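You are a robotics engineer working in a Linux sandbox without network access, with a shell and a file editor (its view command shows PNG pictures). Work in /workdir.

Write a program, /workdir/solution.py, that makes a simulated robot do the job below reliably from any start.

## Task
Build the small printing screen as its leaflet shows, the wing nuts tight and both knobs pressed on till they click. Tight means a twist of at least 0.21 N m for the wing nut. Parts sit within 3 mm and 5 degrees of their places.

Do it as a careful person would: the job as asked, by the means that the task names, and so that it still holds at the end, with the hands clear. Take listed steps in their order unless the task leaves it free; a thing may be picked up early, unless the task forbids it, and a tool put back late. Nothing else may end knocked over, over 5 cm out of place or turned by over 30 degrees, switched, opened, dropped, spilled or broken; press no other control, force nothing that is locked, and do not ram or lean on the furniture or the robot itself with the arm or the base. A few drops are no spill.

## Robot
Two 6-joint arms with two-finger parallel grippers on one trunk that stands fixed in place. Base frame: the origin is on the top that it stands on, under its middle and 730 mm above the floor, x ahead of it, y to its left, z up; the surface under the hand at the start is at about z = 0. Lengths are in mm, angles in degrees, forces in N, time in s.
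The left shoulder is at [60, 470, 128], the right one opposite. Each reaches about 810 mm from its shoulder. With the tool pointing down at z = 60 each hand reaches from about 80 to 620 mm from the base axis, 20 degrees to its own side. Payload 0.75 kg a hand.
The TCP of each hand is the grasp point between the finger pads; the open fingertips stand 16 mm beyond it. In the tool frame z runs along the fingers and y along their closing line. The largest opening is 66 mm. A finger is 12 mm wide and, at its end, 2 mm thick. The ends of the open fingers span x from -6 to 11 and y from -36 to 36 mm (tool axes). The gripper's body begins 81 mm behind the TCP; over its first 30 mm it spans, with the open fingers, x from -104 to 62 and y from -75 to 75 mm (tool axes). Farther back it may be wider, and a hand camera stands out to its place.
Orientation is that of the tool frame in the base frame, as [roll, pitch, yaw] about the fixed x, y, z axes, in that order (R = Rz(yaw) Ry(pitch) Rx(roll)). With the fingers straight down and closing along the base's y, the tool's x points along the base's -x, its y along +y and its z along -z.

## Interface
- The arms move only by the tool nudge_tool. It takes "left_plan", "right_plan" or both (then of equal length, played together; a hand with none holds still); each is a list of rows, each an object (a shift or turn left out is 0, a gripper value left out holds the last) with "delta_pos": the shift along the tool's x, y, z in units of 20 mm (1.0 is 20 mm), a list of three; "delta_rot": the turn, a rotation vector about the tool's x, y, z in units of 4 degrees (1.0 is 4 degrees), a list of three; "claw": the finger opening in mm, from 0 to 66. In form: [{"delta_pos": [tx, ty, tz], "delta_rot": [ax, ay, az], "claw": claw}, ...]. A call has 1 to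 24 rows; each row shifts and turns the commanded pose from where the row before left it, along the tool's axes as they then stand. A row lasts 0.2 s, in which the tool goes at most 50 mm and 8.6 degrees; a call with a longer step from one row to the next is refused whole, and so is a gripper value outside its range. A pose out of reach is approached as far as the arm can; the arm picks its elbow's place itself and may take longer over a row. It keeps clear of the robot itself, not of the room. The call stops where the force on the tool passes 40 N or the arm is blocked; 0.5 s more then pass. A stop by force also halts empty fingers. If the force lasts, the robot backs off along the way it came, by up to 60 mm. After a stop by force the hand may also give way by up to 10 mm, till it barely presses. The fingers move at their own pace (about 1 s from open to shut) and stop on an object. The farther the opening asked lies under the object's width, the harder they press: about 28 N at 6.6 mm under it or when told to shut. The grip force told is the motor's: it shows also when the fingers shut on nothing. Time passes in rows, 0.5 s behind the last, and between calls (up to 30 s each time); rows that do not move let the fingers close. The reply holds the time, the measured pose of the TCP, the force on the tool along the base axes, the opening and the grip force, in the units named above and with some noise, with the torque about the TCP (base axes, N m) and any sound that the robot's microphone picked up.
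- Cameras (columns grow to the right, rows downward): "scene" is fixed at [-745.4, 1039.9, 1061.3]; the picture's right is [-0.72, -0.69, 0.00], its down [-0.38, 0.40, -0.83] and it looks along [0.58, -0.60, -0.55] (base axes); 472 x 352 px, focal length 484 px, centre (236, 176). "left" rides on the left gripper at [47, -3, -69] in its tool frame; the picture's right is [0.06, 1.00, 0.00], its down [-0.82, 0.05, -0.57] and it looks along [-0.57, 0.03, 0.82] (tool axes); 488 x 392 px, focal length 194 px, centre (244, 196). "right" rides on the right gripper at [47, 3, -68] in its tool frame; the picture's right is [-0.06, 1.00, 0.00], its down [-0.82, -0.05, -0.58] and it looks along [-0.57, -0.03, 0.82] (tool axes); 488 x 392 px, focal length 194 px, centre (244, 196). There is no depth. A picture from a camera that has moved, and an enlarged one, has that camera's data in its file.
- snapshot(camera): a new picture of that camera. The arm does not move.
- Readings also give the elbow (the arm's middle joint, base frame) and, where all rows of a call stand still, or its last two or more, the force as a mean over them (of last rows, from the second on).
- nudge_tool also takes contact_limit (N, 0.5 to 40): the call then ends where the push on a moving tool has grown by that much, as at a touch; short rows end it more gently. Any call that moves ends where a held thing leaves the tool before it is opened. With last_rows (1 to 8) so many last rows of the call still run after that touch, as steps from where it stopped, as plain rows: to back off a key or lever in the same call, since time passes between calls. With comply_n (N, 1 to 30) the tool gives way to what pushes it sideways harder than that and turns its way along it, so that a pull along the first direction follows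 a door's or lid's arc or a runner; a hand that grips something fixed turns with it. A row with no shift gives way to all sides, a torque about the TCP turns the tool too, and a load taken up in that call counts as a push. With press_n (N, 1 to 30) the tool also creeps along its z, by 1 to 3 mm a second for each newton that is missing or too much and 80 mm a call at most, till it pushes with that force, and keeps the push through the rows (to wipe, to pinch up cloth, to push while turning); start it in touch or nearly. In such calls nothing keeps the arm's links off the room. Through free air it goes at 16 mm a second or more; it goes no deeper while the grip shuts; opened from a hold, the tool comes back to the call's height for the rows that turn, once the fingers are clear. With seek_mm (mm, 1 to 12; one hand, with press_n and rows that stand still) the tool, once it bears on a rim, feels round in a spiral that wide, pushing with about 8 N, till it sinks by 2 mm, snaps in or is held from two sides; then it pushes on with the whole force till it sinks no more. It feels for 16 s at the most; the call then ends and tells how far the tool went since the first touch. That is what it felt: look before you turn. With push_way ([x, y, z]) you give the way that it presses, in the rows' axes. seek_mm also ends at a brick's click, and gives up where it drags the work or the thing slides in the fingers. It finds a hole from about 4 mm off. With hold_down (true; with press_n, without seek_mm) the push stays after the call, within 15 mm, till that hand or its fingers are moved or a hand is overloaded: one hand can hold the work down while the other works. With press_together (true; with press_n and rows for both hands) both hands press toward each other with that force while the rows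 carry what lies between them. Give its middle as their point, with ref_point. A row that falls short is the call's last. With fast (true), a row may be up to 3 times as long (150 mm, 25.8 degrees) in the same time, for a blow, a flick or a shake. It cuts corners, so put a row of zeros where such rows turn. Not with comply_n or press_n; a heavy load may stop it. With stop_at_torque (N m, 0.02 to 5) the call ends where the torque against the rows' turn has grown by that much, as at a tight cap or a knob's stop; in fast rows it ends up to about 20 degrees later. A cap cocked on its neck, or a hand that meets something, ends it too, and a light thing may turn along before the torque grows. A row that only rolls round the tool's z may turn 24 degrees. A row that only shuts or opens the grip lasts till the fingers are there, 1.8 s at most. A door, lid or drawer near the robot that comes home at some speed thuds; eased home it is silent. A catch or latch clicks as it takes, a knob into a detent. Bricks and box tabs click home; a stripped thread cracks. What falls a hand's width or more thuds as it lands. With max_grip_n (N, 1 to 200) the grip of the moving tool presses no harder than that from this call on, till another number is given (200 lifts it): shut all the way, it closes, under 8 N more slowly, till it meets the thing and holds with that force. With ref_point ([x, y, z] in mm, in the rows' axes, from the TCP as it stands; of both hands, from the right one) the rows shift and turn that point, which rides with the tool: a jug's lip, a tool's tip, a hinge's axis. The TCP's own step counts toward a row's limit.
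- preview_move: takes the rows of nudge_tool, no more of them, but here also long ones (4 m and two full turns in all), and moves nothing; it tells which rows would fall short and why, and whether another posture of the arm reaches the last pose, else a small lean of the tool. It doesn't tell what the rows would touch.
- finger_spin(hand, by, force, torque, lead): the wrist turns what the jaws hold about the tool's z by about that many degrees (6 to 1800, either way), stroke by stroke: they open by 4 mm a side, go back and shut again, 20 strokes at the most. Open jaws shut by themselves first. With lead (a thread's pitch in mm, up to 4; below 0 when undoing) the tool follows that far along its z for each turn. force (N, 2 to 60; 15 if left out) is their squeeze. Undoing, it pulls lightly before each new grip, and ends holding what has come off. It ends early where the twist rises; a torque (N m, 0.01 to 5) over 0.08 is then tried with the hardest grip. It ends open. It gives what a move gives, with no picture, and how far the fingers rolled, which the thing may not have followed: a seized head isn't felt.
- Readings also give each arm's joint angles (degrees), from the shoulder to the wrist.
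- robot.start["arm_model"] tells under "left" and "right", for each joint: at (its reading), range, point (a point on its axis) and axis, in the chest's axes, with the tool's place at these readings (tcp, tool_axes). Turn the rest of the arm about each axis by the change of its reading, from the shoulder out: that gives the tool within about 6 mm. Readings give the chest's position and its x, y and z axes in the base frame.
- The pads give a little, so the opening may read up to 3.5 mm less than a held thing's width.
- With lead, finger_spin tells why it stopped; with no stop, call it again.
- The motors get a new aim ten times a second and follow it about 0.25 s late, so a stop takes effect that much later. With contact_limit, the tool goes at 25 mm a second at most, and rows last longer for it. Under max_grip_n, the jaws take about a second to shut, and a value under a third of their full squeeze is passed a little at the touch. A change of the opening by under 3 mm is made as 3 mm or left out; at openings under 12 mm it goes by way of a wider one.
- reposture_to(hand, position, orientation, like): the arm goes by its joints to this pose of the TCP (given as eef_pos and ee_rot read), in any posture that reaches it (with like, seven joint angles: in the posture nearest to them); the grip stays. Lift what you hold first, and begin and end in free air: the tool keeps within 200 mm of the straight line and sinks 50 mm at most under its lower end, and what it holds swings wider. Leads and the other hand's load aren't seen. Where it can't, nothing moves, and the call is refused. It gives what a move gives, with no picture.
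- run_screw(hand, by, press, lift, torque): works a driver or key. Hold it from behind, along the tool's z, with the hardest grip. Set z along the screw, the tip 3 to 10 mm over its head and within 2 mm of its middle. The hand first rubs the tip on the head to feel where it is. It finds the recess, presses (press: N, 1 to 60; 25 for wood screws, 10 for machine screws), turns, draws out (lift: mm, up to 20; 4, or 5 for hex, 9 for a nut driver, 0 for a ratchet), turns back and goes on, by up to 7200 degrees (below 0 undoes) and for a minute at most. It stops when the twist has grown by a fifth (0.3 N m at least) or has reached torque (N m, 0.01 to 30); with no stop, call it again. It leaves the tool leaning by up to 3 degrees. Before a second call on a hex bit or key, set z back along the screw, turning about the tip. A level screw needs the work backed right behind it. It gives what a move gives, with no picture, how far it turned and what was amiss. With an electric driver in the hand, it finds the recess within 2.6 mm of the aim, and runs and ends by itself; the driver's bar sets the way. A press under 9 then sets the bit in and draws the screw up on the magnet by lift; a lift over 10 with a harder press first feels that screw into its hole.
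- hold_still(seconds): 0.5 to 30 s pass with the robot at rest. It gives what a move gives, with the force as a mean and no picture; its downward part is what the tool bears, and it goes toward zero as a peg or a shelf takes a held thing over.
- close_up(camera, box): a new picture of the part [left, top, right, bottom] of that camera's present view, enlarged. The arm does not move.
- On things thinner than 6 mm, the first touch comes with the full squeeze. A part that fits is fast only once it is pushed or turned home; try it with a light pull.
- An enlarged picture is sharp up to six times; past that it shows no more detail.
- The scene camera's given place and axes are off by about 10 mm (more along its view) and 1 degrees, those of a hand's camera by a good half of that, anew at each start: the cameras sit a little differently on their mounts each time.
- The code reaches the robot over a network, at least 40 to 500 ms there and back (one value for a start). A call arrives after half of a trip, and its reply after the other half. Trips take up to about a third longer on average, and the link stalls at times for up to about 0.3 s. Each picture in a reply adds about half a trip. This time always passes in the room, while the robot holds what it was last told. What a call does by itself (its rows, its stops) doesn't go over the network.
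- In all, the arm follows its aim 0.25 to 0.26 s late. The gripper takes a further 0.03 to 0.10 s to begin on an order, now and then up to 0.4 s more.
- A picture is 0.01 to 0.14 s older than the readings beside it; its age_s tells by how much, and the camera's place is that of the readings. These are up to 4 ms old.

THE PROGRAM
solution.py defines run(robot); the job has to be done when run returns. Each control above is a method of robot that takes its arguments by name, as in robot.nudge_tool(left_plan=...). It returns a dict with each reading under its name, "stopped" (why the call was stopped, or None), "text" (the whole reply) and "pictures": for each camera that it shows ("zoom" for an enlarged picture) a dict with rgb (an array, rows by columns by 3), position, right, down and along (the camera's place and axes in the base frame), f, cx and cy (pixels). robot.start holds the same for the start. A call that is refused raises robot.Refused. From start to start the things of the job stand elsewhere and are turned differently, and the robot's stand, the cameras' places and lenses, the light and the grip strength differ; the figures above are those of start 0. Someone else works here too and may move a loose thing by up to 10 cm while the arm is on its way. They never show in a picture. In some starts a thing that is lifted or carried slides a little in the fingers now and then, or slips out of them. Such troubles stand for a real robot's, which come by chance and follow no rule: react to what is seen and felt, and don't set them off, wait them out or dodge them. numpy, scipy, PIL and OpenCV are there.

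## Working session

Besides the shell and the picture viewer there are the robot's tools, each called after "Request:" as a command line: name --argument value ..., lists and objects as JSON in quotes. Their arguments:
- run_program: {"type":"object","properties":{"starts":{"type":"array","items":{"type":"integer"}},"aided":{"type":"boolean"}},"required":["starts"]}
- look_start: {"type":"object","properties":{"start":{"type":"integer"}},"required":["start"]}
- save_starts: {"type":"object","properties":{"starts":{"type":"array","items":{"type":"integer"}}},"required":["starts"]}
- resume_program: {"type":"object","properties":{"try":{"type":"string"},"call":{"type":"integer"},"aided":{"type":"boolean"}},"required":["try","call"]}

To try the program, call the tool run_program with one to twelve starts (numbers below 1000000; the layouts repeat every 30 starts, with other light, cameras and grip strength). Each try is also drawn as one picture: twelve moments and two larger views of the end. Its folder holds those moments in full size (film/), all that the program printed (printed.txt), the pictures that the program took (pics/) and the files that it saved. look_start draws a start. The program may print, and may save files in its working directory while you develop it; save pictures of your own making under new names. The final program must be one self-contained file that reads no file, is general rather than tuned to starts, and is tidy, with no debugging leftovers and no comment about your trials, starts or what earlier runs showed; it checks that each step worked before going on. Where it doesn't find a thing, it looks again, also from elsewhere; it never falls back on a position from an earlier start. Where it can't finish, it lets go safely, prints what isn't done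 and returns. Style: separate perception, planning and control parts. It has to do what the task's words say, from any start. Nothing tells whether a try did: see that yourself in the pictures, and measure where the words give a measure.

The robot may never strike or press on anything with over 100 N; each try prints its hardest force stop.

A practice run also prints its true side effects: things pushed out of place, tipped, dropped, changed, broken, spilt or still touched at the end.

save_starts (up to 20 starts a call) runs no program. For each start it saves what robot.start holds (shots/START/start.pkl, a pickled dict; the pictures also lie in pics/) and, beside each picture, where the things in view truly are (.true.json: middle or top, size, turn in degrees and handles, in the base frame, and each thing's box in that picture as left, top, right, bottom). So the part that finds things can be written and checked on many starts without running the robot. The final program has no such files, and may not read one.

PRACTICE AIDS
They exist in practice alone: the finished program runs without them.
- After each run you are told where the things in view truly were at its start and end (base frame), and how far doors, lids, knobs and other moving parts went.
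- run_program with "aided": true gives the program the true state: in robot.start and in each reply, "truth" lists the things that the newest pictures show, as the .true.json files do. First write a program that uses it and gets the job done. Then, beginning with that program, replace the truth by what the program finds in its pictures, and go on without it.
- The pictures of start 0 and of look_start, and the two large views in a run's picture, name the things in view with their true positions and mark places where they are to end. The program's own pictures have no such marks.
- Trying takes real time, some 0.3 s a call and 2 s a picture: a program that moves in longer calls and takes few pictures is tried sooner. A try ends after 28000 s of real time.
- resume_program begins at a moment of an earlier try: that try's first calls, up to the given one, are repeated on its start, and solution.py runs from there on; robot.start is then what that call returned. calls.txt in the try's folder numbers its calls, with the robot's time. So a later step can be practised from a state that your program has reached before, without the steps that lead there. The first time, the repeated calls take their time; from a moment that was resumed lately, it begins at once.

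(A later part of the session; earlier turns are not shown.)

```bash
cd /workdir; cat src/i_skills.py
```

```text
# ======================================================================================
# Control: looking at, taking, carrying and placing parts
# ======================================================================================

NUT_GRIP_HEIGHT = 18.5
TWIST_WANTED = 0.38
STEADYING_FORCE = 10.0


class Missed(Exception):
    """A step did not turn out as planned; the parts must be looked for again."""


def around(T, kind, margin=9.0):
    """Points round a part, to frame a close-up."""
    return apply(T, kind.middle + (kind.corners - kind.middle) * (1 + 2 * margin / kind.size))


def pin_places(kind):
    """Where the pins go through a part."""
    return np.array([(x * (kind.size[0] / 2 - 14), 0, 0) for x in ((1, -1) if kind in BARS else (0,))], float)


class Hand:
    """The skills of one arm."""

    def __init__(self, arm, scene):
        self.arm, self.scene, self.side, self.room = arm, scene, arm.side, arm.room
        self.part, self.held, self.width, self.origin = None, None, 0.0, None
        self.parked = False

    # ---- moving ----

    def load(self):
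        tips = fingertips(round(self.arm.gap))
        return tips if self.part is None else np.vstack([tips, apply(self.held, self.part.kind.corners)])

    def raised(self, tool, height=CARRY_HEIGHT):
        """The pose over this one at which fingers and load are at least this high."""
        return self.arm.above(tool, max(0, height - apply(tool, self.load())[:, 2].min()))

    def rise(self, height=CARRY_HEIGHT):
        arm = self.arm
        if not arm.in_step:
            arm.sync()
        if self.raised(arm.tool, height)[2, 3] > arm.tool[2, 3] + 4:
            arm.line(self.raised(arm.tool, height))

    def travel(self, goal, claw=None):
        """Goes up, over everything, and down to the goal."""
        arm, self.parked = self.arm, False
        miss = pose_error(goal, arm.tool)
        if norm(miss[:2]) > 15 or norm(miss[3:]) > 8 or not arm.in_step:
            self.rise()
            arm.swing(self.raised(goal), 30.0, claw=claw, load=self.load())
        if norm(pose_error(goal, arm.tool)) > 2.5 or claw is not None and abs(arm.gap - claw) > 2:
            arm.line(goal, claw=claw)

    def park(self):
        if not self.parked:
            self.rise(115)
            self.arm.swing(from_shoulder(self.side, 14, 320, 230), load=self.load())
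            self.parked = True

    # ---- looking ----

    def check_pose(self, part, least=0.5):
        """Fits a part's pose anew from where the hand is; tells whether it was there."""
        kind = part.kind
        picture = self.arm.look() if kind in BARS else self.arm.look_closely(around(part.pose, kind))
        search = (7, 5, 3, 2, 1.2) if kind in BARS else (6, 4, 2.5, 1.5, 0.8, 0.4)
        starts = [part.pose @ shift(x=x) for x in ((0, -7, 7, -18, 18) if kind in BARS else (0,))]
        fit = best_fit([picture], kind.model, starts, (1, 1, 6, 6, 6, 2), search, self.scene.blockers([part]))
        keep('check', picture, (kind.model, fit.pose))
        note('check', kind.name, fit.quality, fit.count, pose_error(fit.pose, part.pose))
        if fit.quality > least:
            part.pose, part.seen_closely = fit.pose, True
        return fit.quality > least

    def inspect(self, part, view):
        """Finds out what a roughly known small part is and how it lies; tells whether one was there."""
        p, others = part.middle, self.scene.blockers([part])
        self.travel(view, 66)
        picture = self.arm.look_closely(p + WASHER.corners * (2.8, 2.8, 8) - (0, 0, 10))
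        found = small_part_at(picture, p, self.scene.floor_under(p, [part]), part.kind, others)
        keep('inspect', picture, *([(found.kind.model, found.pose)] if found else []))
        note('inspect', self.side, part.kind.name, p, *([found.kind.name, found.middle - p, tilt_of(found.pose)] if found else []))
        if found:
            part.kind, part.pose, part.seen_closely = found.kind, found.pose, True
        return bool(found)

    def measure_hold(self, pictures):
        """Fits where the part sits between the fingers."""
        kind = self.part.kind
        pictures = [picture.relative_to(picture.tool) for picture in pictures]
        search = (5, 3, 2, 1.2, 0.7, 0.4)
        fit = fit_model(pictures, kind.model, self.held, (2, 6, 3, 4, 1, 4), search)
        if fit.quality < 0.62:
            turns = (-8, 8) if kind in BARS else (-25, 25)
            slides = [shift(x, 0, z) @ self.held for x, z in ((7, 0), (-7, 0), (0, 6), (0, -5))]
            slides += [pose(rot_y(turn)) @ self.held for turn in turns]
            again = best_fit(pictures, kind.model, slides, (3, 12, 4, 6, 1, 5), search)
            fit = again if again.quality > fit.quality + 0.08 else fit
        keep('hold', pictures[-1], (kind.model, fit.pose))
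        note('hold', fit.quality, fit.count, pose_error(fit.pose, self.held))
        if fit.quality > 0.35:
            self.held = fit.pose
        return fit.quality > 0.35

    def look_at_hold(self):
        arm, kind = self.arm, self.part.kind
        self.check_hold()
        return self.measure_hold([arm.look() if kind in BARS else arm.look_closely(around(arm.tool @ self.held, kind, 7))])

    def things_before_panel(self, modelled):
        held = [(self.part.kind.model, self.arm.tool @ self.held, 0.7)] if self.part else []
        return held + self.scene.blockers([self.part] + modelled)

    def measure_panel(self, pictures):
        """Fits the panel's pose as this arm sees it from here."""
        scene = self.scene
        model, modelled = scene.assembly()
        blockers, start = self.things_before_panel(modelled), levelled(scene.panel, 0)
        search = (6, 4, 3, 2, 1.2, 0.7, 0.4)
        fit = fit_model(pictures, model, start, (0.5, 0.5, 3, 5, 5, 2), search, None, blockers)
        if fit.quality < 0.6:
            starts = [shift(x, y) @ start for x, y in rectangle(7, 7)] + [start @ pose(rot_z(turn)) for turn in (-4, 4)]
            again = best_fit(pictures, model, starts, (0.5, 0.5, 4, 8, 8, 2), search, blockers)
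            fit = again if again.quality > fit.quality + 0.05 else fit
        keep('panel', pictures[0], (model, fit.pose))
        note('panel', fit.quality, fit.count, pose_error(fit.pose, start))
        if fit.quality < 0.45:
            raise Missed("the panel is not where it was")
        scene.move_panel(fit.pose)

    # ---- taking and letting go ----

    def grasp(self, part, grip):
        """Shuts the fingers on a part, after a last look at it from just above."""
        arm, kind, before = self.arm, part.kind, part.pose
        self.travel(arm.above(grip.tool_for(before), 45), grip.opening)
        if not self.check_pose(part):
            raise Missed(f"a {kind.name} is not where it was")
        tool = shift(*(part.middle - apply(before, kind.middle))) @ grip.tool_for(before)
        if kind in BARS or kind is NUT:
            tool = turned_about(part.middle, rot_z(pose_error(part.pose, before)[5])) @ tool
        ready = arm.swung_up(tool, 7)
        arm.line(ready, 12)
        arm.settle(ready, 1.0, 2.5, 2.0, 2.0, 3)
        if grip.touch:
            arm.dip(pose_error(arm.tool, tool)[2] + 2)
            arm.relax()
        else:
            arm.line(tool, 4)
        note('at grip', pose_error(tool, arm.tool))
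        arm.set_grip(0)
        note('gripped', arm.gap, arm.squeeze, pose_error(tool, arm.tool))
        if not -7 < arm.gap - grip.width < 2.5:
            raise Missed(f"the fingers did not close on a {kind.name}")
        self.part, self.width, self.origin = part, arm.gap, part.pose
        self.held = squared(kind, inverse(arm.tool) @ part.pose)

    def take(self, part, grip):
        self.grasp(part, grip)
        self.rise()
        self.width = self.arm.gap if abs(self.arm.gap - self.width) < 5 else self.width
        self.check_hold()

    def check_hold(self):
        if abs(self.arm.gap - self.width) > 3.5:
            self.part = None
            raise Missed("a part slipped out of the fingers")

    def release(self):
        self.part.pose = self.arm.tool @ self.held
        self.part = None
        self.arm.set_grip(min(self.width + 13, 66))

    def put(self, goal):
        """Sets the held part down so that it has this pose when it is let go."""
        arm, kind, planned = self.arm, self.part.kind, goal @ inverse(self.held)
        floor = self.scene.floor_under(apply(goal, kind.middle), [self.part])
        self.travel(arm.above(planned, 30))
        self.look_at_hold()
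        for share in (1, 0.66, 0.33, 0):
            tool = blend(planned, goal @ inverse(self.held), share)
            lowest = min(kind.model.lowest(tool @ self.held), apply(tool, fingertips(round(arm.gap)))[:, 2].min())
            tool = shift(z=floor - lowest) @ tool
            if self.room.reachable(self.side, tool, 1):
                break
        ready = arm.swung_up(tool, 7)
        arm.line(ready, 8)
        arm.settle(ready, 2, 1.5, 3, 5, 2)
        arm.dip(pose_error(arm.tool, tool)[2] + 1.5)
        note('put', share, pose_error(tool, arm.tool), 'tilt', tilt_of(arm.tool @ self.held))
        arm.relax()
        self.release()
        self.rise()

    def pull_panel(self, bar, grip, goal):
        """Slides the panel to a goal by one of its bars."""
        arm, scene = self.arm, self.scene
        self.grasp(bar, grip)
        self.part, start = None, levelled(scene.panel, 0)
        handle = inverse(start) @ shift(z=2) @ arm.tool
        miss = pose_error(goal, start)
        count = int(max(norm(miss[:2]) / 8, abs(miss[5]) / 2)) + 1
        arm.follow([arm.joints(blend(start, goal, t) @ handle) for t in np.r_[0, eased(count)]], rest=1)
        arm.settle(goal @ handle, 3, 2, 2, 1.5, 2)
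        arm.dip(2)
        scene.move_panel(levelled(arm.tool @ inverse(handle), 0))
        arm.set_grip(grip.opening)
        self.rise(100)
        self.measure_panel([arm.look()])

    # ---- mounting ----

    def aim(self, seat):
        """Looks at the held part and its pins together; `seat` is its goal in the panel's frame.

        Returns that goal as this arm sees it.
        """
        kind, arm = self.part.kind, self.arm
        goal = self.scene.panel @ seat
        view = goal @ inverse(self.held)
        if kind in BARS:
            view = arm.above(view, kind.drop + 32)
        else:
            beside = shift(*(apply(goal, (0, 0, kind.drop)) - apply(view, (14, 0, 50)))) @ view
            view = beside if self.room.reachable(self.side, beside, 1) else arm.above(view, kind.drop + 32)
        self.travel(view)
        self.check_hold()
        now = arm.tool @ self.held
        if kind in BARS:
            end = pin_places(kind)[int(self.held[0, 0] > 0)]
            points = [apply(T @ shift(*end), WASHER.corners * (1.5, 1.5, 10)) for T in (now, goal)]
        else:
            points = [around(now, kind, 5), apply(goal, WASHER.corners * (1.2, 1.2, 5))]
        pictures = [arm.look(), arm.look_closely(np.vstack(points))]
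        if not self.measure_hold(pictures):
            raise Missed(f"the {kind.name} in the fingers can't be made out")
        self.measure_panel(pictures)
        goal = self.scene.panel @ seat
        hiding = self.things_before_panel([]) + [(part.kind.model, part.pose, -0.5) for part in self.scene.mounted()]
        hiding = [thing for thing in hiding if kind is not KNOB or thing[0] is not SHORT_BAR.model]
        fit = fit_model(pictures, kind.pins, goal, (0.05, 0.05, 0.1, 0.8, 0.8, 0.4), (1.5, 1, 0.6, 0.4), None, hiding)
        keep('pins', pictures[1], (kind.pins, fit.pose))
        note('pins', fit.quality, fit.count, pose_error(fit.pose, goal))
        return fit.pose if fit.quality > 0.5 else goal

    def heights_over(self, goal):
        """How far the held part is above its goal, at each pin."""
        places = pin_places(self.part.kind)
        return (apply(self.arm.tool @ self.held, places) - apply(goal, places))[:, 2]

    def set_on_pins(self, goal):
        """Lines the held part up just above the pins and dips it onto them."""
        arm, kind = self.arm, self.part.kind
        ready = arm.swung_up(shift(z=kind.drop) @ goal @ inverse(self.held), 3.5 if kind in (*BARS, WASHER) else 6)
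        arm.line(ready, 8)
        limits = (0.45, 1.2, 0.8, 0.2) if kind in BARS else (0.45, 1.2, 1.5, 3.0)
        worst = arm.settle(ready, *limits, 8)
        note('lined up', worst, pose_error(ready, arm.tool))
        arm.dip(self.heights_over(goal).mean() - kind.drop + (1 if kind is NUT else 4.5))
        note('dipped', pose_error(arm.tool @ self.held, goal))

    def is_on_pins(self, goal):
        kind = self.part.kind
        self.look_at_hold()
        note('on pins', self.heights_over(goal) - kind.drop, tilt_of(self.arm.tool @ self.held))
        return self.heights_over(goal).max() < kind.drop - 1.8 and tilt_of(self.arm.tool @ self.held) < 10

    def slide_down(self, goal):
        """Lowers the held part along its pins in short steps, and wiggles it where it catches."""
        arm, catches = self.arm, 0
        while catches < 4 and self.heights_over(goal).mean() > 1.2:
            height = self.heights_over(goal).mean()
            arm.line(shift(z=max(height - 5, -0.3)) @ goal @ inverse(self.held), 5)
            if height - self.heights_over(goal).mean() < min(2, height - 1.2):
                catches += 1
                arm.relax()
                arm.dip(1.5)
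                arm.wiggle(0.8 + 0.4 * catches)
            note('slide', catches, pose_error(arm.tool @ self.held, goal))

    def seat_bar(self, goal):
        for _ in range(3):
            self.slide_down(goal)
            self.arm.dip(1.5)
            self.look_at_hold()
            note('seated', self.heights_over(goal))
            if self.heights_over(goal).max() < 2.5:
                return True
            self.arm.wiggle(1.6)
        return False

    def click_in(self, went_too_far):
        """Pushes harder and harder till a click is heard; tells whether one was."""
        arm = self.arm
        for force in range(4, 33, 4):
            if "snap" in arm.sounds or went_too_far() or arm.reply[self.side + "_contact_force"][2] > 32:
                break
            arm.dip(1.5, force)
        note('pushed', force, arm.sounds, arm.reply[self.side + "_contact_force"])
        arm.relax()
        return "snap" in arm.sounds

    def bring_home(self, goal):
        """Takes the held part from its pins' tips as far down as it goes in the grip; tells whether it went."""
        arm, part = self.arm, self.part
        if part.kind is NUT:
            arm.send([arm.q + arm.slack(arm.q)[0] + (0, arm.slack(arm.q)[1][1] / 2, 0, 0, 0, 0)])
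            if arm.roll(min(120 - arm.q[5], 240), 15):
                raise Missed("a wing nut did not go on its thread")
            return True
        if not self.is_on_pins(goal):
            return False
        if part.kind in BARS:
            return self.seat_bar(goal)
        if part.kind is KNOB:
            arm.sounds = ""
            self.slide_down(goal)
            part.fast = self.click_in(lambda: self.heights_over(goal)[0] < -4)
        return True

    def mount(self, index, seat):
        """Puts the held part on the seat with this index; `seat` is its goal in the panel's frame."""
        part, scene = self.part, self.scene
        for _ in range(4):
            goal = self.aim(seat)
            self.set_on_pins(goal)
            if self.bring_home(goal):
                break
            self.rise()
        else:
            raise Missed(f"a {part.kind.name} did not go on")
        self.arm.relax()
        self.release()
        part.seat = index
        part.pose = levelled(part.pose) if part.kind is NUT else scene.seat_pose(part.kind, index)
        self.rise()
        if not self.sits_right(part):
            part.seat, part.fast = None, False
            raise Missed(f"a {part.kind.name} does not sit right")
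        part.fast |= part.kind in (*BARS, WASHER)

    def sits_right(self, part):
        """Looks whether a part is on its seat; a wing nut may still be high on its thread."""
        kind, scene = part.kind, self.scene
        self.measure_panel([self.arm.look()])
        seen, seat = self.check_pose(part, 0.35), scene.seat_pose(kind, part.seat)
        miss = apply(inverse(seat) @ part.pose, pin_places(kind))
        across = np.linalg.norm(np.abs(miss[:, :2]) - np.abs(pin_places(kind)[:, :2]), axis=1).max()
        note('sits', seen, across, miss[:, 2], tilt_of(part.pose))
        part.pose = levelled(part.pose) if kind is NUT else seat
        return seen and across < 2.5 and miss[:, 2].max() < (8.5 if kind is NUT and not part.fast else 3)

    # ---- making fast ----

    def press_on(self, tool):
        """Brings the shut fingertips down on something whose place is tied to the panel."""
        arm, on_panel = self.arm, inverse(self.scene.panel) @ tool
        self.travel(arm.above(tool, 50), 44)
        self.measure_panel([arm.look()])
        tool = self.scene.panel @ on_panel
        ready = arm.swung_up(tool, 6)
        arm.set_grip(0)
        arm.line(ready)
        arm.settle(ready, 1.5, 2, 3, 5, 3)
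        arm.dip(pose_error(arm.tool, tool)[2] + 1)
        note('press on', pose_error(tool, arm.tool))

    def press_knob(self, knob, tool):
        """Presses a knob home from above."""
        self.arm.sounds = ""
        self.press_on(tool)
        clicked = self.click_in(lambda: self.arm.tool[2, 3] < tool[2, 3] - 6)
        self.rise(90)
        self.arm.set_grip(44)
        knob.fast = True
        if not (self.sits_right(knob) or clicked):
            knob.seat, knob.fast = None, False
            raise Missed("a knob did not click home")

    def over_nut(self, nut, across, height, wrist):
        """The upright tool over a nut, turned by `across` to its wings, with the wrist as near this angle as may be."""
        tools = [tool_pose(nut.pose[:3, 3] + (0, 0, height), yaw_of(nut.pose) + across + flip) for flip in (0, 180)]
        return min(tools, key=lambda tool: abs(solve_joints(self.side, tool)[5] - wrist))

    def find_nut(self, nut, tool):
        """Turns the open hand to a pose's heading and measures the nut from there."""
        arm = self.arm
        turn = solve_joints(self.side, tool)[5] - solve_joints(self.side, arm.tool)[5]
        if abs(turn) > 3 and arm.roll(turn):
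            raise Blocked("the hand can't turn back")
        if not self.check_pose(nut, 0.42):
            expected = nut.pose
            for yaw in (-20, 20, -45, 45, -70, 70, 90):
                nut.pose = expected @ pose(rot_z(yaw))
                if self.check_pose(nut):
                    break
            else:
                raise Missed("a wing nut is not on its stud")
        nut.pose = levelled(nut.pose)

    def turn_with(self, nut, action):
        """Does something with the fingers shut on a nut, and keeps track of the nut's pose."""
        arm = self.arm
        arm.set_grip(0)
        held = inverse(arm.tool) @ nut.pose
        result = action()
        nut.pose = levelled(arm.tool @ held)
        if arm.in_step:
            arm.relax()
        arm.set_grip(44)
        if not arm.in_step:
            arm.sync()
        return result

    def spin_nut(self, nut):
        """Half a turn by the wings' tips; tells whether the nut met resistance."""
        arm = self.arm
        self.find_nut(nut, self.over_nut(nut, 90, NUT_GRIP_HEIGHT, -65))
        tool = self.over_nut(nut, 90, NUT_GRIP_HEIGHT, arm.q[5])
        if norm(pose_error(tool, arm.tool)) > 6:
            arm.line(tool, 6)
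        arm.settle(tool, 1.0, 1.5, 1.5, 4, 3)
        note('spin', pose_error(tool, arm.tool), 'height', nut.pose[2, 3] - self.scene.seat_pose(NUT, nut.seat)[2, 3])
        return bool(self.turn_with(nut, lambda: arm.roll(min(180, 155 - arm.q[5]), 10, stop_at_torque=0.12)))

    def twist_nut(self, nut):
        """Up to a sixth of a turn by the boss, till the twist is well over the least; returns the twist read."""
        arm = self.arm
        self.find_nut(nut, self.over_nut(nut, -15, NUT_GRIP_HEIGHT, -40))
        tool = self.over_nut(nut, -15, NUT_GRIP_HEIGHT, arm.q[5]) @ shift(x=-3.2)
        arm.line(tool, 6)
        arm.settle(tool, 0.8, 1.2, 1.5, 4, 4)

        def twist_harder():
            unloaded, turned_by, twists = arm.torque, 0, [0.0]
            while turned_by < 66 and min(twists[-2:]) < TWIST_WANTED and twists[-1] < TWIST_WANTED + 0.08:
                step = 6 if twists[-1] < 0.2 else 3 if twists[-1] < TWIST_WANTED else 1
                turned_by += step
                if arm.roll(step):
                    break
                twists.append(arm.torque)
            note('twist', arm.gap, unloaded, twists)
            return max(twists)
        return self.turn_with(nut, twist_harder)

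    def screw_down(self, nut):
        """Runs a started nut down and tightens it."""
        resisting = False
        for _ in range(26):
            if not resisting:
                resisting = self.spin_nut(nut)
                continue
            twist_read = self.twist_nut(nut)
            if twist_read >= TWIST_WANTED:
                nut.fast = True
                return
            resisting = twist_read > 0.16
        raise Missed("a wing nut does not get tight")
```

```bash
cd /workdir; cat src/j_job.py; cat dev/wrap.py dev/t_resume.py dev/build.py
```

```text
# ======================================================================================
# The job
# ======================================================================================

SURVEY_VIEWS = ((8, 290, 0, -14), (8, 390, 0, 0), (8, 480, 0, 12), (33, 480, 0, 12), (60, 480, 0, 12), (66, 390, 0, 0),
                (37, 390, 0, 0), (37, 290, 0, -14), (66, 290, 0, -14), (55, 330, 140, 0), (25, 330, 150, 0))
MOST_STEPS, MOST_SETBACKS = 60, 8


class Job:
    def __init__(self, robot):
        self.robot, self.room, self.scene = robot, Room(), Scene()
        self.hands = {side: Hand(Arm(robot, side, self.room), self.scene) for side in SHOULDER}
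        self.planner = Planner(self.scene, self.room)
        self.surveys, self.trying = 0, None

    def hand(self, side):
        """The hand that is to work next, with the other one out of its way."""
        self.hands[other(side)].park()
        self.hands[side].parked = False
        return self.hands[side]

    # ---- getting to know the robot and the table ----

    def stencil_in_first_pictures(self):
        """Roughly where the panel lies, from the picture that shows most of its stencil."""
        patches = []
        for data in self.robot.start["pictures"].values():
            picture = Picture(data, camera_pose(data))
            mask = stencil_mask(picture)
            if mask.sum() > 100:
                middle, length, width, _ = footprint(picture, mask, PANEL_TOP)
                patches += [(length * width, middle)] * bool(length < 260)
        return np.r_[max(patches, key=lambda patch: patch[0])[1], 0]

    def learn_camera_mount(self, arm):
        for opening in (36, 28, 44):
            arm.set_grip(opening)
            around_fingers = np.array([(x, y, z) for x, z in ((26, 16), (-22, 5)) for y in (-42, 42)])
            quality = arm.calibration.fit_mount(arm.enlarged(around_fingers, arm.calibration.given_mount), arm.gap)
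            note('mount', quality)
            if quality > 0.75:
                break
        arm.set_grip(66)

    def look_from(self, hand, view):
        """A picture from a tool pose, or None where the arm doesn't get there."""
        try:
            if not hand.arm.in_step:
                hand.arm.sync()
            hand.arm.swing(view, rest=1)
        except Blocked as trouble:
            note('view blocked', trouble)
            return None
        return hand.arm.look()

    def calibrate_arms(self):
        """Learns both arms' errors by looking at the panel from many postures."""
        centre, sightings = self.stencil_in_first_pictures(), []
        calibrations = [hand.arm.calibration for hand in self.hands.values()]
        for hand in self.hands.values():
            hand.park()
        for side in SHOULDER:
            self.learn_camera_mount(self.hand(side).arm)
            for view in panel_views(self.room, side, centre):
                picture = self.look_from(self.hands[side], view)
                fit = picture and find_panel(picture, self.scene.panel)
                if fit:
                    sightings.append(Sighting(self.hands[side].arm.calibration, picture.q, picture.camera, fit))
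                    self.scene.panel, misses = calibrate(calibrations, sightings)
            note('calibrated', len(sightings), misses)
            self.room.joint_offsets[side] = self.hands[side].arm.calibration.errors[:6]

    def survey(self):
        """Looks over the whole table with both hands, from somewhat other places each time."""
        pictures, vary = [], (0, 1, -1)[self.surveys % 3]
        self.surveys += 1
        for side in SHOULDER:
            hand = self.hand(side)
            hand.rise(115)
            hand.arm.set_grip(66)
            views = [from_shoulder(side, azimuth + 4 * vary, radius, 220, (turn - 25 * vary) * JOINT_SIGN[side][0], lean)
                     for azimuth, radius, turn, lean in SURVEY_VIEWS]
            taken = [picture for picture in (self.look_from(hand, view) for view in views) if picture]
            tint = table_tint(taken)
            for picture in taken:
                picture.table_tint = tint
            pictures += taken
        survey_table(self.scene, self.room, pictures)
        note('survey', self.scene.panel[:2, 3], yaw_of(self.scene.panel), 'wall', self.room.wall, *[f'{p.kind.name}{p.middle.round()}' for p in self.scene.loose()])

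    # ---- single steps ----

    def inspect(self, part):
        p = np.r_[part.middle[:2], self.scene.floor_under(part.middle, [part]) + 5]
        views = {side: viewing_pose(self.room, side, p, p[2] + 75) for side in SHOULDER}
        side = min(views, key=lambda side: views[side][0] + 8 * self.hands[side].parked)
        self.scene.parts.remove(part)
        if views[side][0] < np.inf and self.hand(side).inspect(part, views[side][1]):
            if all(norm(part.middle - known.middle) > 8 for known in self.scene.loose() if known.seen_closely):
                self.scene.parts.append(part)

    def carry_out(self, transfer):
        hand, part, kind = self.hand(transfer.side), transfer.part, transfer.part.kind
        note('transfer', transfer.side, kind.name, part.middle, 'tilt', tilt_of(part.pose), '->', transfer.seat, transfer.goal[:3, 3], tilt_of(transfer.goal), 'cost', transfer.cost, 'leans', tilt_of(transfer.grip.tool_for(part.pose)), tilt_of(transfer.grip.tool_for(transfer.goal)))
        seat = inverse(self.scene.panel) @ transfer.goal
        self.trying = transfer.grip.tool_for(part.pose)
        hand.take(part, transfer.grip)
        if transfer.seat is not None:
            hand.mount(transfer.seat, seat)
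        else:
            hand.put(transfer.goal)
            part.pose = shift(*(part.middle - apply(transfer.goal, kind.middle))[:2]) @ transfer.at_rest
            part.seen_closely = kind in BARS
        self.trying = None

    def clear_away(self, part, reserved):
        if not part.seen_closely:
            return self.inspect(part)
        transfer = self.planner.clearing(part, reserved)
        if transfer is None:
            raise Missed(f"a {part.kind.name} in the way can't be moved")
        self.carry_out(transfer)

    def shift_panel(self):
        """Takes a step toward having the panel where both arms can work on it; tells whether there is a way."""
        plan = self.planner.panel_shift()
        if plan:
            pull, hit, swept = plan
            note('shift', pull.side, self.scene.panel[:2, 3], yaw_of(self.scene.panel), '->', pull.goal[:2, 3], yaw_of(pull.goal), len(hit))
            if hit:
                self.clear_away(hit[0], swept)
            else:
                self.hand(pull.side).pull_panel(pull.part, pull.grip, pull.goal)
        return bool(plan)

    def tighten(self, nut):
        """One hand holds the frame down while the other one screws the nut on."""
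        scene, place = self.scene, nut.pose[:3, 3]
        side = self.planner.turning_arm(scene.panel, nut.seat) or min(SHOULDER, key=lambda side: radius_of(side, place))
        hand, helper = self.hand(side), self.hands[other(side)]
        hand.travel(hand.over_nut(nut, 90, NUT_GRIP_HEIGHT + 25, -65), 44)
        steady = self.planner.steadying_pose(helper.side, scene.panel, place, scene.blocks())
        if steady is not None:
            helper.press_on(steady)
            helper.arm.dip(1, STEADYING_FORCE)
        hand.screw_down(nut)
        note('helper', hand.arm.reply[helper.side + '_contact_force'])
        hand.rise()
        if steady is not None:
            helper.arm.sync()
            helper.park()
        if not hand.sits_right(nut):
            nut.fast = False
            raise Missed("a wing nut is not down on its washer")

    def press_home(self, knob):
        side, tool = self.planner.pressing_pose(knob)
        self.hand(side).press_knob(knob, tool)

    def advance(self, kind):
        """Does the next thing toward having all parts of this kind on the panel and fast."""
        scene, planner = self.scene, self.planner
        if kind in SMALL_PARTS and not planner.workable(scene.panel, SMALL_PARTS) and self.shift_panel():
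            return
        for part in scene.mounted(kind):
            if not part.fast:
                return self.tighten(part) if kind is NUT else self.press_home(part)
        for seat in scene.open_seats(kind):
            for part in planner.in_the_way(kind, seat):
                return self.clear_away(part, cells_under(scene.panel, 130, 100))
        unknown = [part for part in scene.loose() if not part.seen_closely]
        for part in unknown:
            if part.kind is kind:
                return self.inspect(part)
        transfer = planner.next_transfer(kind)
        if transfer:
            return self.carry_out(transfer)
        if unknown and kind in SMALL_PARTS and not scene.loose(kind):
            return self.inspect(unknown[0])
        if not (scene.loose(kind) and not planner.workable(scene.panel, [kind]) and self.shift_panel()):
            raise Missed(f"no {kind.name} is in sight and within reach")

    def come_free(self):
        """Puts back what a hand holds, and gets both hands clear."""
        for hand in sorted(self.hands.values(), key=lambda hand: hand.part is None):
            if hand.part:
                try:
                    hand.check_hold()
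                    hand.put(hand.origin)
                except (Missed, Blocked):
                    hand.part = None
            if not hand.parked:
                hand.arm.set_grip(np.clip(hand.arm.gap + 12, 20, 66))
                hand.arm.sync()
                hand.rise(115)
        for hand in self.hands.values():
            hand.park()

    def do_stage(self, kind):
        """Mounts all parts of a kind, starting afresh after each setback; tells whether it got done."""
        setbacks, upset = 0, False
        for _ in range(MOST_STEPS):
            if not self.scene.unfinished_seats(kind) or setbacks > MOST_SETBACKS:
                break
            try:
                if upset:
                    self.come_free()
                    self.survey()
                    upset = False
                checkpoint(self, kind.name.replace(' ', ''))
                self.advance(kind)
            except (Missed, Blocked) as trouble:
                note('SETBACK', trouble)
                print(f"Trying again: {trouble}.")
                self.planner.failed_poses += [] if self.trying is None else [self.trying]
                setbacks, upset, self.trying = setbacks + 1, True, None
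        return not self.scene.unfinished_seats(kind)

    def build(self):
        for kind in LEAFLET_ORDER:
            if not self.do_stage(kind):
                break
        self.come_free()
        for kind in LEAFLET_ORDER:
            missing = len(self.scene.unfinished_seats(kind))
            if missing:
                print(f"Not done: {missing} of the {kind.name}s.")


def run(robot):
    job = Job(robot)
    job.calibrate_arms()
    job.survey()
    job.build()
import pickle as _pk, traceback as _tb, io as _io, base64 as _b64, zlib as _zl
class _Proxy:
    def __init__(s,r): s._r=r; s.start=r.start; s.Refused=r.Refused; s.log=[]; s.f=open('replies.txt','w'); s.n=globals().get('CALL0',0); s.truth={}
    def __getattr__(s,name):
        fn=getattr(s._r,name)
        def call(**kw):
            try: r=fn(**kw)
            except s._r.Refused as e:
                s.n+=1; s.f.write(f"{s.n} {name} REFUSED {e}\n"); raise
            s.n+=1; s.log.append((name,kw,{k:v for k,v in r.items() if k!='pictures'})); s.clock=r.get('clock')
            if name not in('snapshot','close_up','preview_move'):
                keep=[l for l in r['text'].split('\n') if not any(l.startswith(p) for p in ('left_','right_','chest','clock'))]
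                side='left' if 'left_plan' in kw or kw.get('hand')=='left' else 'right'
                s.f.write(f"{s.n} {name[:5]} {side[0]} t={r.get('clock')} n={len(kw.get(side+'_plan',[]))} { {k:v for k,v in kw.items() if 'plan' not in k and k not in ('like','hand')} or ''} p={r.get(side+'_eef_pos')} F={r.get(side+'_contact_force')} M={r.get(side+'_moment')} gap={r.get(side+'_finger_gap')} {r.get(side+'_finger_force')} {[l[:300] for l in keep if 'allow a turn' not in l and not l.startswith('truth')] or ''}\n"); s.f.flush()
            return r
        return call
class _P(_pk.Pickler):
    def persistent_id(s,o):
        if isinstance(o,_Proxy): return 'robot'
        if isinstance(o,Kind): return 'kind:'+o.name
        if isinstance(o,type) and globals().get(o.__name__) is o and o.__module__==Kind.__module__: return 'class:'+o.__name__
class _U(_pk.Unpickler):
    def persistent_load(s,k):
        if k=='robot': return globals().get('PROXY')
        if k.startswith('kind:'): return [x for x in LEAFLET_ORDER if x.name==k[5:]][0]
        return globals()[k[6:]]
def _plain(o):
    if isinstance(o,_Proxy): return ('@robot',)
    if isinstance(o,Kind): return ('@kind',o.name)
    if id(o) in _memo: return ('@ref',id(o))
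    if type(o).__name__ in globals() and hasattr(o,'__dict__') and not isinstance(o,np.ndarray):
        _memo.add(id(o)); return ('@obj',type(o).__name__,id(o),{k:_plain(v) for k,v in o.__dict__.items()})
    if isinstance(o,dict): return {k:_plain(v) for k,v in o.items() if k not in('truth','text','arm_model')}
    if isinstance(o,list): return [_plain(v) for v in o]
    if isinstance(o,tuple) and any(hasattr(v,'__dict__') and not isinstance(v,np.ndarray) for v in o): raise TypeError(o)
    if isinstance(o,np.ndarray) and o.size>50000 and o.dtype==np.float32: return np.round(o).astype(np.int16)
    return o
def _build(o):
    if isinstance(o,tuple) and o and isinstance(o[0],str):
        if o[0]=='@robot': return globals().get('PROXY')
        if o[0]=='@kind': return [x for x in LEAFLET_ORDER if x.name==o[1]][0]
        if o[0]=='@ref': return _objs[o[1]]
        if o[0]=='@obj':
            x=object.__new__(globals()[o[1]]); _objs[o[2]]=x; x.__dict__.update({k:_build(v) for k,v in o[3].items()}); return x
    if isinstance(o,dict): return {k:_build(v) for k,v in o.items()}
    if isinstance(o,list): return [_build(v) for v in o]
    return o
_objs={}
def checkpoint(job,name=''):
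    globals()['_memo']=set()
    open(f'ck_{PROXY.n:04d}_{name}.bin','wb').write(_zl.compress(_pk.dumps(_plain(job))))
def restored(data=None):
    return _build(_pk.loads(_zl.decompress(data or _b64.b64decode(STATE))))
def note(*a):
    np.set_printoptions(precision=1,suppress=True,linewidth=200)
    PROXY.f.write('# '+' '.join(str(round(float(x),2)) if isinstance(x,(float,np.floating)) else str(x) for x in a)+'\n'); PROXY.f.flush()
def keep(name,picture,*items):
    img=(255*(picture.rgb[...,::-1]/255.)**.8).astype(np.uint8)
    for j,(m,T) in enumerate(items):
        X,al,w=edge_samples(picture,m,T,(),150)
        for p in picture.project(apply(T,X)): cv2.circle(img,tuple(int(round((v-.5)*16)) for v in p),12,[(0,0,255),(255,0,255),(0,255,255),(255,80,0)][j%4],-1,cv2.LINE_AA,4)
    cv2.putText(img,f'{PROXY.n} {name}',(3,14),0,.5,(0,255,255)); cv2.imwrite(f'k_{PROXY.n:04d}_{name}.jpg',img)
    _pk.dump((picture.camera,picture.tool if hasattr(picture,'tool') else None,[T for m,T in items]),open(f'k_{PROXY.n:04d}_{name}.pkl','wb'))
_run=globals().get('run')
def run(robot):
    P=_Proxy(robot); globals()['PROXY']=P
    try: _run(P)
    except Exception: print(_tb.format_exc()[-700:]); P.f.write(_tb.format_exc())
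    finally: _pk.dump(P.log,open('calls.pkl','wb'))
def run(robot):
    job=restored(); job.build()
import sys,glob,base64,os,re
parts=sorted(glob.glob('/workdir/src/*.py'))
extra=[a for a in sys.argv[1:] if a.endswith('.py')]
txt='\n\n'.join(open(p).read().rstrip('\n')+'\n' for p in parts)
open('/workdir/dev/sol.py','w').write(txt+'\n\ndef note(*a): pass\ndef keep(*a): pass\ndef checkpoint(*a): pass\n')
for a in sys.argv[1:]:
    if a.endswith('.bin'):
        n=int(os.path.basename(a).split('_')[1]); print('resume',a.split('/')[-2],'call',n)
        txt+=f"\nCALL0={n}\nSTATE={base64.b64encode(open(a,'rb').read())!r}\n"
for e in extra: txt+='\n\n'+open(e).read()
if 'final' in sys.argv:
    txt=''.join(l for l in txt.splitlines(True) if not re.match(r'\s*(note|keep|checkpoint)\(',l))
if 'lib' not in sys.argv: open('/workdir/solution.py','w').write(txt)
```

```bash
cd /workdir; cat src/a_geometry.py src/b_parts.py src/d_calibration.py
```

```text
"""Builds the small printing screen: bars, washers, wing nuts and knobs go on the stencil panel.

Parts of this file, in order: geometry, part models, perception, planning, control, the job.
Lengths are in mm, angles in degrees, poses are 4x4 matrices in the base frame.
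"""
import copy
import functools
import itertools

import cv2
import numpy as np
from scipy.ndimage import map_coordinates
from scipy.optimize import least_squares
from scipy.spatial import ConvexHull
from scipy.spatial.transform import Rotation

# ======================================================================================
# Geometry and arm kinematics
# ======================================================================================


def rot_x(a):
    c, s = np.cos(np.radians(a)), np.sin(np.radians(a))
    return np.array([[1, 0, 0], [0, c, -s], [0, s, c]])


def rot_y(a):
    c, s = np.cos(np.radians(a)), np.sin(np.radians(a))
    return np.array([[c, 0, s], [0, 1, 0], [-s, 0, c]])


def rot_z(a):
    c, s = np.cos(np.radians(a)), np.sin(np.radians(a))
    return np.array([[c, -s, 0], [s, c, 0], [0, 0, 1]])


def rot_of(vector):
    return Rotation.from_rotvec(np.array(vector, float), degrees=True).as_matrix()


def vector_of(R):
    return Rotation.from_matrix(R).as_rotvec(degrees=True)


def pose(R=None, p=(0, 0, 0)):
    T = np.eye(4)
    if R is not None:
        T[:3, :3] = R
    T[:3, 3] = p
    return T


def shift(x=0.0, y=0.0, z=0.0):
    return pose(None, (x, y, z))


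def flat_pose(x, y, yaw, z=0.0):
    return pose(rot_z(yaw), (x, y, z))


def twist(v):
    """The pose of a rotation vector and a shift."""
    return pose(rot_of(v[:3]), v[3:6])


def inverse(T):
    return pose(T[:3, :3].T, -T[:3, :3].T @ T[:3, 3])


def apply(T, X):
    return np.asarray(X, float) @ T[:3, :3].T + T[:3, 3]


def blend(A, B, t):
    R = A[:3, :3] @ rot_of(t * vector_of(A[:3, :3].T @ B[:3, :3]))
    return pose(R, A[:3, 3] + t * (B[:3, 3] - A[:3, 3]))


def pose_error(goal, T):
    """The shift and the turn (base axes) that lead from T to the goal."""
    return np.r_[goal[:3, 3] - T[:3, 3], vector_of(goal[:3, :3] @ T[:3, :3].T)]


def heading(v):
    return float(np.degrees(np.arctan2(v[1], v[0])))


def yaw_of(T):
    return heading(T[:3, 0])


def levelled(T, z=None):
    return flat_pose(T[0, 3], T[1, 3], yaw_of(T), T[2, 3] if z is None else z)


def tilt_of(T):
    return float(np.degrees(np.arccos(np.clip(T[2, 2], -1, 1))))


def wrap(a, period=360.0):
    return (a + period / 2) % period - period / 2


def norm(v):
    return float(np.linalg.norm(v))


def unit(v):
    return v / (np.linalg.norm(v, axis=-1, keepdims=True) + 1e-12)


def tool_pose(p, yaw, lean=0.0):
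    """Fingers down, camera looking toward `yaw`; a positive lean lowers the camera's side."""
    return pose(rot_z(yaw) @ rot_y(180.0 - lean), p)


SHOULDER = {"left": np.array([60.0, 470.0, 128.0]), "right": np.array([60.0, -470.0, 128.0])}
UPPER_ARM, ELBOW_OFFSET, FOREARM, HAND = 305.85, 11.227, 300.0, 199.8
JOINT_LOW = np.array([-170.0, -98.0, 24.0, -170.0, 12.0, -171.0])
JOINT_HIGH = np.array([170.0, 66.0, 170.0, 170.0, 122.0, 171.0])
JOINT_SIGN = {"left": np.array([-1, 1, 1, -1, 1, -1]), "right": np.ones(6)}


def chain(side, q):
    """The tool's pose, and a point and the axis of each joint."""
    base = rot_z(q[0])
    shoulder = SHOULDER[side]
    elbow = shoulder + base @ rot_y(q[1] + ELBOW_OFFSET)[:, 2] * UPPER_ARM
    fore = base @ rot_y(q[1] + q[2])
    wrist = elbow + fore[:, 2] * FOREARM
    bent = fore @ rot_z(q[3]) @ rot_y(q[4])
    points = np.array([shoulder, shoulder, elbow, wrist, wrist, wrist])
    axes = np.array([base[:, 2], base[:, 1], base[:, 1], fore[:, 2], bent[:, 1], bent[:, 2]])
    return pose(bent @ rot_z(q[5]), wrist + bent[:, 2] * HAND), points, axes


def forward(side, q):
    return chain(side, q)[0]


def solve_joints(side, T):
    """The elbow-up joint angles for a tool pose, or None beyond the arm's length."""
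    w = T[:3, 3] - T[:3, 2] * HAND - SHOULDER[side]
    cosine = (w @ w - UPPER_ARM ** 2 - FOREARM ** 2) / (2 * UPPER_ARM * FOREARM)
    if abs(cosine) > 1:
        return None
    bend = np.arccos(cosine)
    upper = np.arctan2(np.hypot(w[0], w[1]), w[2]) - np.arctan2(
        FOREARM * np.sin(bend), UPPER_ARM + FOREARM * cosine)
    q = [heading(w), np.degrees(upper) - ELBOW_OFFSET, np.degrees(bend) + ELBOW_OFFSET]
    M = (rot_z(q[0]) @ rot_y(q[1] + q[2])).T @ T[:3, :3]
    return np.array(q + [heading(M[:, 2]), tilt_of(M), heading((-M[2, 0], M[2, 1]))])


def within_limits(q, margin=0.0):
    return q is not None and bool(np.all(q > JOINT_LOW + margin) and np.all(q < JOINT_HIGH - margin))


def jacobian(side, q):
    """Shift (mm) and turn (degrees) of the tool for each degree of each joint."""
    T, points, axes = chain(side, q)
    return np.vstack([np.radians(np.cross(axes, T[:3, 3] - points)).T, axes.T])


def gravity_load(side, q):
    """About the torque (N m) that the arm's weight puts on each joint."""
    T, points, axes = chain(side, q)
    masses = ((0.3 * points[1] + 0.7 * points[2], 0.8, 2), ((points[2] + points[3]) / 2, 0.85, 3),
              (points[3] + 85 * T[:3, 2], 0.8, 6))
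    load = np.zeros(6)
    for centre, mass, joints in masses:
        arm = centre - points[:joints]
        load[:joints] += 9.81e-3 * mass * (arm[:, 0] * axes[:joints, 1] - arm[:, 1] * axes[:joints, 0])
    return load
# ======================================================================================
# The kinds of parts, their places on the panel, and what is known about the table
# ======================================================================================


class Kind:
    """A kind of part.

    Its seats are poses on the panel. The pins that it goes on are given in a seat's frame, and `drop`
    is the height over the seat at which it meets their tips. Besides upright it can rest in the given
    stances, and it rights itself when it is let go with a tilt of up to `topple`.
    """

    def __init__(self, name, model, size, seats, pins, drop, stances=(), topple=0):
        self.name, self.model, self.seats = name, model, seats
        self.pins, self.drop, self.topple = Model(pins), drop, topple
        self.size = np.array(size, float)
        self.middle = np.array([0, 0, size[2] / 2])
        self.corners = np.array(list(itertools.product((-0.5, 0.5), (-0.5, 0.5), (0, 1)))) * self.size
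        self.stances = [self.resting(R) for R in (np.eye(3), *stances)]

    def resting(self, R):
        """The pose with this orientation that has its middle over the origin and touches the height 0."""
        return pose(R, (*-(R @ self.middle)[:2], -self.model.lowest(pose(R))))


FRAME_TOP = PANEL_TOP + BAR_HEIGHT
WASHER_TOP = FRAME_TOP + WASHER_HEIGHT
LONG_BAR = Kind("long bar", bar_model(130, 0), (260, 28, 20), [shift(0, y, PANEL_TOP) for y in (86, -86)],
                [stud(x, 0, PANEL_TOP) for x in (116, -116)], STUD_TOP - PANEL_TOP,
                [rot_x(90), rot_x(-90), rot_x(180)], 45)
SHORT_BAR = Kind("short bar", bar_model(100, 10, peg(BAR_HEIGHT)), (200, 28, 32),
                 [flat_pose(x, 0, 90, PANEL_TOP) for x in (116, -116)],
                 [stud(x, 0, PANEL_TOP) for x in (86, -86)], STUD_TOP - PANEL_TOP - 10, [rot_x(90), rot_x(-90)], 45)
WASHER = Kind("washer", washer_model(), (22, 22, WASHER_HEIGHT), [shift(x, y, FRAME_TOP) for x, y in STUDS],
              [stud(base=FRAME_TOP)], STUD_TOP - FRAME_TOP, topple=45)
NUT = Kind("wing nut", nut_model(), (33, 14, 18), [shift(x, y, WASHER_TOP) for x, y in STUDS],
           [stud(base=WASHER_TOP)], STUD_TOP - WASHER_TOP, [rot_x(90), rot_x(180)], 27)
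KNOB = Kind("knob", knob_model(), (28, 28, 30), [shift(x, 0, FRAME_TOP) for x in (116, -116)],
            [peg(0)], PEG_HEIGHT, [rot_x(90), rot_x(180)], 15)
BARS, SMALL_PARTS = (LONG_BAR, SHORT_BAR), (WASHER, NUT, KNOB)
LEAFLET_ORDER = BARS + SMALL_PARTS
RAIL_TOP = 17.0


class Part:
    """One part: loose, or on a seat of the panel, and there perhaps made fast."""

    def __init__(self, kind, T, seen=True):
        self.kind, self.pose, self.seen_closely = kind, T, seen
        self.seat, self.fast = None, False

    @property
    def middle(self):
        return apply(self.pose, self.kind.middle)

    @property
    def upright(self):
        return tilt_of(self.pose) < 20

    def blocks(self):
        """Upright boxes round the part: each the pose of its foot, half length, half width and top."""
        T, corners = self.pose, self.kind.corners
        foot = flat_pose(*self.middle[:2], yaw_of(T) if abs(T[2, 0]) < 0.9 else 0)
        boxes = []
        if self.kind is SHORT_BAR:
            corners = np.minimum(corners, (np.inf, np.inf, BAR_HEIGHT))
            tip = apply(T, (0, 0, BAR_HEIGHT + PEG_HEIGHT - 4))
            boxes.append((shift(*tip[:2]), 5, 5, tip[2] + 4))
        corners = apply(inverse(foot) @ T, corners)
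        if not self.seen_closely:
            return [(foot, 17, 17, corners[:, 2].max())]
        low, high = corners.min(0), corners.max(0)
        return [(foot @ shift(*(low + high)[:2] / 2), *(high - low)[:2] / 2, high[2])] + boxes

    def outline(self):
        """Points on the table round the part's edge."""
        foot, half_x, half_y, _ = self.blocks()[0]
        along = np.linspace(-half_x, half_x, int(half_x / 8) + 2)
        return apply(foot, [(x, y, 0) for x in along for y in (-half_y, half_y)])


def gap_to_blocks(X, blocks):
    """How far the points stay beside or above the boxes."""
    if not len(blocks) or not len(X):
        return np.inf
    feet, half_x, half_y, top = (np.array(column) for column in zip(*blocks))
    Y = (X[None, :, :2] - feet[:, None, :2, 3]) @ feet[:, :2, :2]
    beside = np.abs(Y) - np.c_[half_x, half_y][:, None]
    beside = np.linalg.norm(np.maximum(beside, 0), axis=2) + np.minimum(beside.max(2), 0)
    return float(np.maximum(beside, X[:, 2] - top[:, None]).min())


def panel_block(T):
    return T, 130, 100, PANEL_TOP


class Scene:
    """The panel, the parts, the washers' rest, and a map of the distance to all other things on the table."""

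    def __init__(self):
        self.panel, self.rest, self.elbow_room = None, None, None
        self.parts = []

    def move_panel(self, T):
        for part in self.mounted():
            part.pose = T @ inverse(self.panel) @ part.pose
        self.panel = T

    def seat_pose(self, kind, seat):
        return self.panel @ kind.seats[seat]

    def loose(self, kind=None):
        return [part for part in self.parts if part.seat is None and kind in (None, part.kind)]

    def mounted(self, kind=None):
        return [part for part in self.parts if part.seat is not None and kind in (None, part.kind)]

    def open_seats(self, kind):
        taken = [part.seat for part in self.mounted(kind)]
        return [seat for seat in range(len(kind.seats)) if seat not in taken]

    def unfinished_seats(self, kind):
        finished = [part.seat for part in self.mounted(kind) if part.fast]
        return [seat for seat in range(len(kind.seats)) if seat not in finished]

    def blocks(self, without=()):
        blocks = [(self.panel @ shift(x, y), 3, 3, STUD_TOP) for x, y in STUDS]
        return blocks + [block for part in self.parts if part not in without for block in part.blocks()]

    def blockers(self, without=()):
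        return [(part.kind.model, part.pose, 0.5) for part in self.parts if part not in without and part.seen_closely]

    def assembly(self):
        """The model of the panel with its bars and washers, and those parts."""
        parts = [part for part in self.mounted() if part.kind in (*BARS, WASHER)]
        pieces = [moved(piece, part.kind.seats[part.seat]) for part in parts for piece in part.kind.model.pieces]
        return Model(PANEL.pieces + pieces), parts

    def floor_under(self, p, without=()):
        """The height of whatever lies under a point."""
        floors = [panel_block(self.panel)]
        floors += [part.blocks()[0] for part in self.parts if part.kind in BARS and part not in without]
        if self.rest is not None:
            floors.append((self.rest, 75, 55, RAIL_TOP))
        point = np.array([[p[0], p[1], -1e3]])
        return max([0.0] + [floor[3] for floor in floors if gap_to_blocks(point, [floor]) <= 0])
# ======================================================================================
# Perception: where the hands and their cameras truly are
# ======================================================================================


def skew(v):
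    return np.array([[0, -v[2], v[1]], [v[2], 0, -v[0]], [-v[1], v[0], 0]])


def carried(lever):
    """Turns a (turn, shift) at one point into that at a point `lever` away from it."""
    return np.block([[np.eye(3), np.zeros((3, 3))], [-np.radians(skew(lever)), np.eye(3)]])


class Calibration:
    """One arm's errors: joint offsets, sag under load, a tilted base and a shifted camera."""

    SPREAD = np.r_[[2.5] * 6, 0.01, 0.06, 0.1, 0.3, 0.25, 0.01, 0.4, 0.4, 0.01, 0.7, 0.7, 0.7,
                   0.3, 0.3, 0.3, 0.3, 0.3, 0.3]

    def __init__(self, side, read_tool, given_camera):
        self.side = side
        self.given_mount = inverse(read_tool) @ given_camera
        self.seen_mount = self.given_mount
        self.errors = np.zeros(len(self.SPREAD))

    def base(self):
        centre = shift(*SHOULDER[self.side])
        return centre @ twist(self.errors[12:18]) @ inverse(centre)

    def mount(self):
        return twist(self.errors[18:]) @ self.seen_mount

    def joint_error(self, q):
        return self.errors[:6] + self.errors[6:12] * gravity_load(self.side, q)

    def tool(self, q):
        """The true tool pose at these joint readings."""
        return self.base() @ forward(self.side, q + self.joint_error(q))

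    def joints(self, tool):
        """The joint readings at which the tool truly has this pose, or None."""
        q = solve_joints(self.side, inverse(self.base()) @ tool)
        return None if q is None else q - self.joint_error(q - self.errors[:6])

    def joints_of_picture(self, data):
        return solve_joints(self.side, camera_pose(data) @ inverse(self.given_mount))

    def sensitivity(self, q):
        """The tool's (turn, shift) for a unit of each error."""
        tool = self.tool(q)
        J = jacobian(self.side, q + self.joint_error(q))[[3, 4, 5, 0, 1, 2]]
        return np.hstack([J, J * gravity_load(self.side, q), carried(tool[:3, 3] - SHOULDER[self.side]),
                          np.kron(np.eye(2), tool[:3, :3])])

    def fit_mount(self, data, gap):
        """Finds the camera's place from the fingertips in its picture; tells how well they matched."""
        picture, model = Picture(data, self.given_mount), finger_outlines(gap)
        X, along, _ = edge_samples(picture, model, np.eye(4), (), limit=80)
        out = unit(np.cross(X - self.given_mount[:3, 3], along)) * np.sign(X[:, 1:2])
        shifts = np.array(list(itertools.product(range(-20, 21, 2), range(-20, 21, 2), range(-15, 16, 3))), float)
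        beside, within = (picture.colours(picture.project(X + way * 1.5 * out + shifts[:, None])).sum(2) for way in (1, -1))
        contrast = np.clip(np.log(beside / within), -0.15, 0.15).mean(1)
        fits = [fit_model([picture], model, shift(*shifts[k]), (0.5, 0.5, 0.5, 8, 8, 8), (2, 1.5, 1, 0.5, 0.3), np.eye(4))
                for k in np.argsort(-contrast)[:4]]
        best = max(fits, key=lambda fit: fit.quality)
        if best.quality > 0.75:
            self.seen_mount = inverse(best.pose) @ self.given_mount
        return best.quality


class Sighting:
    """The panel as one camera saw it at known joint readings."""

    def __init__(self, calibration, q, camera, fit):
        self.calibration, self.q = calibration, q
        self.in_camera = inverse(camera) @ fit.pose
        move = carried(calibration.tool(q)[:3, 3] - fit.pose[:3, 3])
        scatter = move @ np.linalg.inv(fit.information + 1e-4 * np.eye(6)) @ move.T
        scatter += np.diag([0.15, 0.15, 0.15, 0.35, 0.35, 0.35]) ** 2
        self.whiten = np.linalg.inv(np.linalg.cholesky(scatter))

    def panel(self):
        return self.calibration.tool(self.q) @ self.calibration.mount() @ self.in_camera


def calibrate(calibrations, sightings):
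    """Fits the arms' errors so that all sightings show one panel flat on the table.

    Returns the panel's pose and how far (in standard deviations) each sighting disagrees.
    """
    size = len(Calibration.SPREAD)
    first = sightings[-1].panel()
    place = np.array([first[0, 3], first[1, 3], yaw_of(first)])
    stiffness = np.r_[np.tile(Calibration.SPREAD ** -2, len(calibrations)), np.zeros(3)]
    for turn in range(10):
        panel = flat_pose(*place)
        H = np.diag(stiffness)
        g = -stiffness * np.concatenate([c.errors for c in calibrations] + [place])
        misses = []
        for sighting in sightings:
            calibration, seen = sighting.calibration, sighting.panel()
            move = carried(calibration.tool(sighting.q)[:3, 3] - seen[:3, 3])
            miss = sighting.whiten @ move @ pose_error(panel, seen)[[3, 4, 5, 0, 1, 2]]
            J = np.zeros((6, len(g)))
            k = calibrations.index(calibration) * size
            J[:, k:k + size] = calibration.sensitivity(sighting.q)
            J[:, -3:] = -move[:, [3, 4, 2]]
            J = sighting.whiten @ J
            misses.append(norm(miss) / np.sqrt(6))
            weight = 1 / (1 + (misses[-1] / (2.5 if turn > 2 else 30)) ** 2)
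            H += weight * J.T @ J
            g += weight * J.T @ miss
        step = np.linalg.solve(H, g)
        for k, calibration in enumerate(calibrations):
            calibration.errors = calibration.errors + step[k * size:(k + 1) * size]
        place = place + step[-3:]
    return flat_pose(*place), np.array(misses)
```

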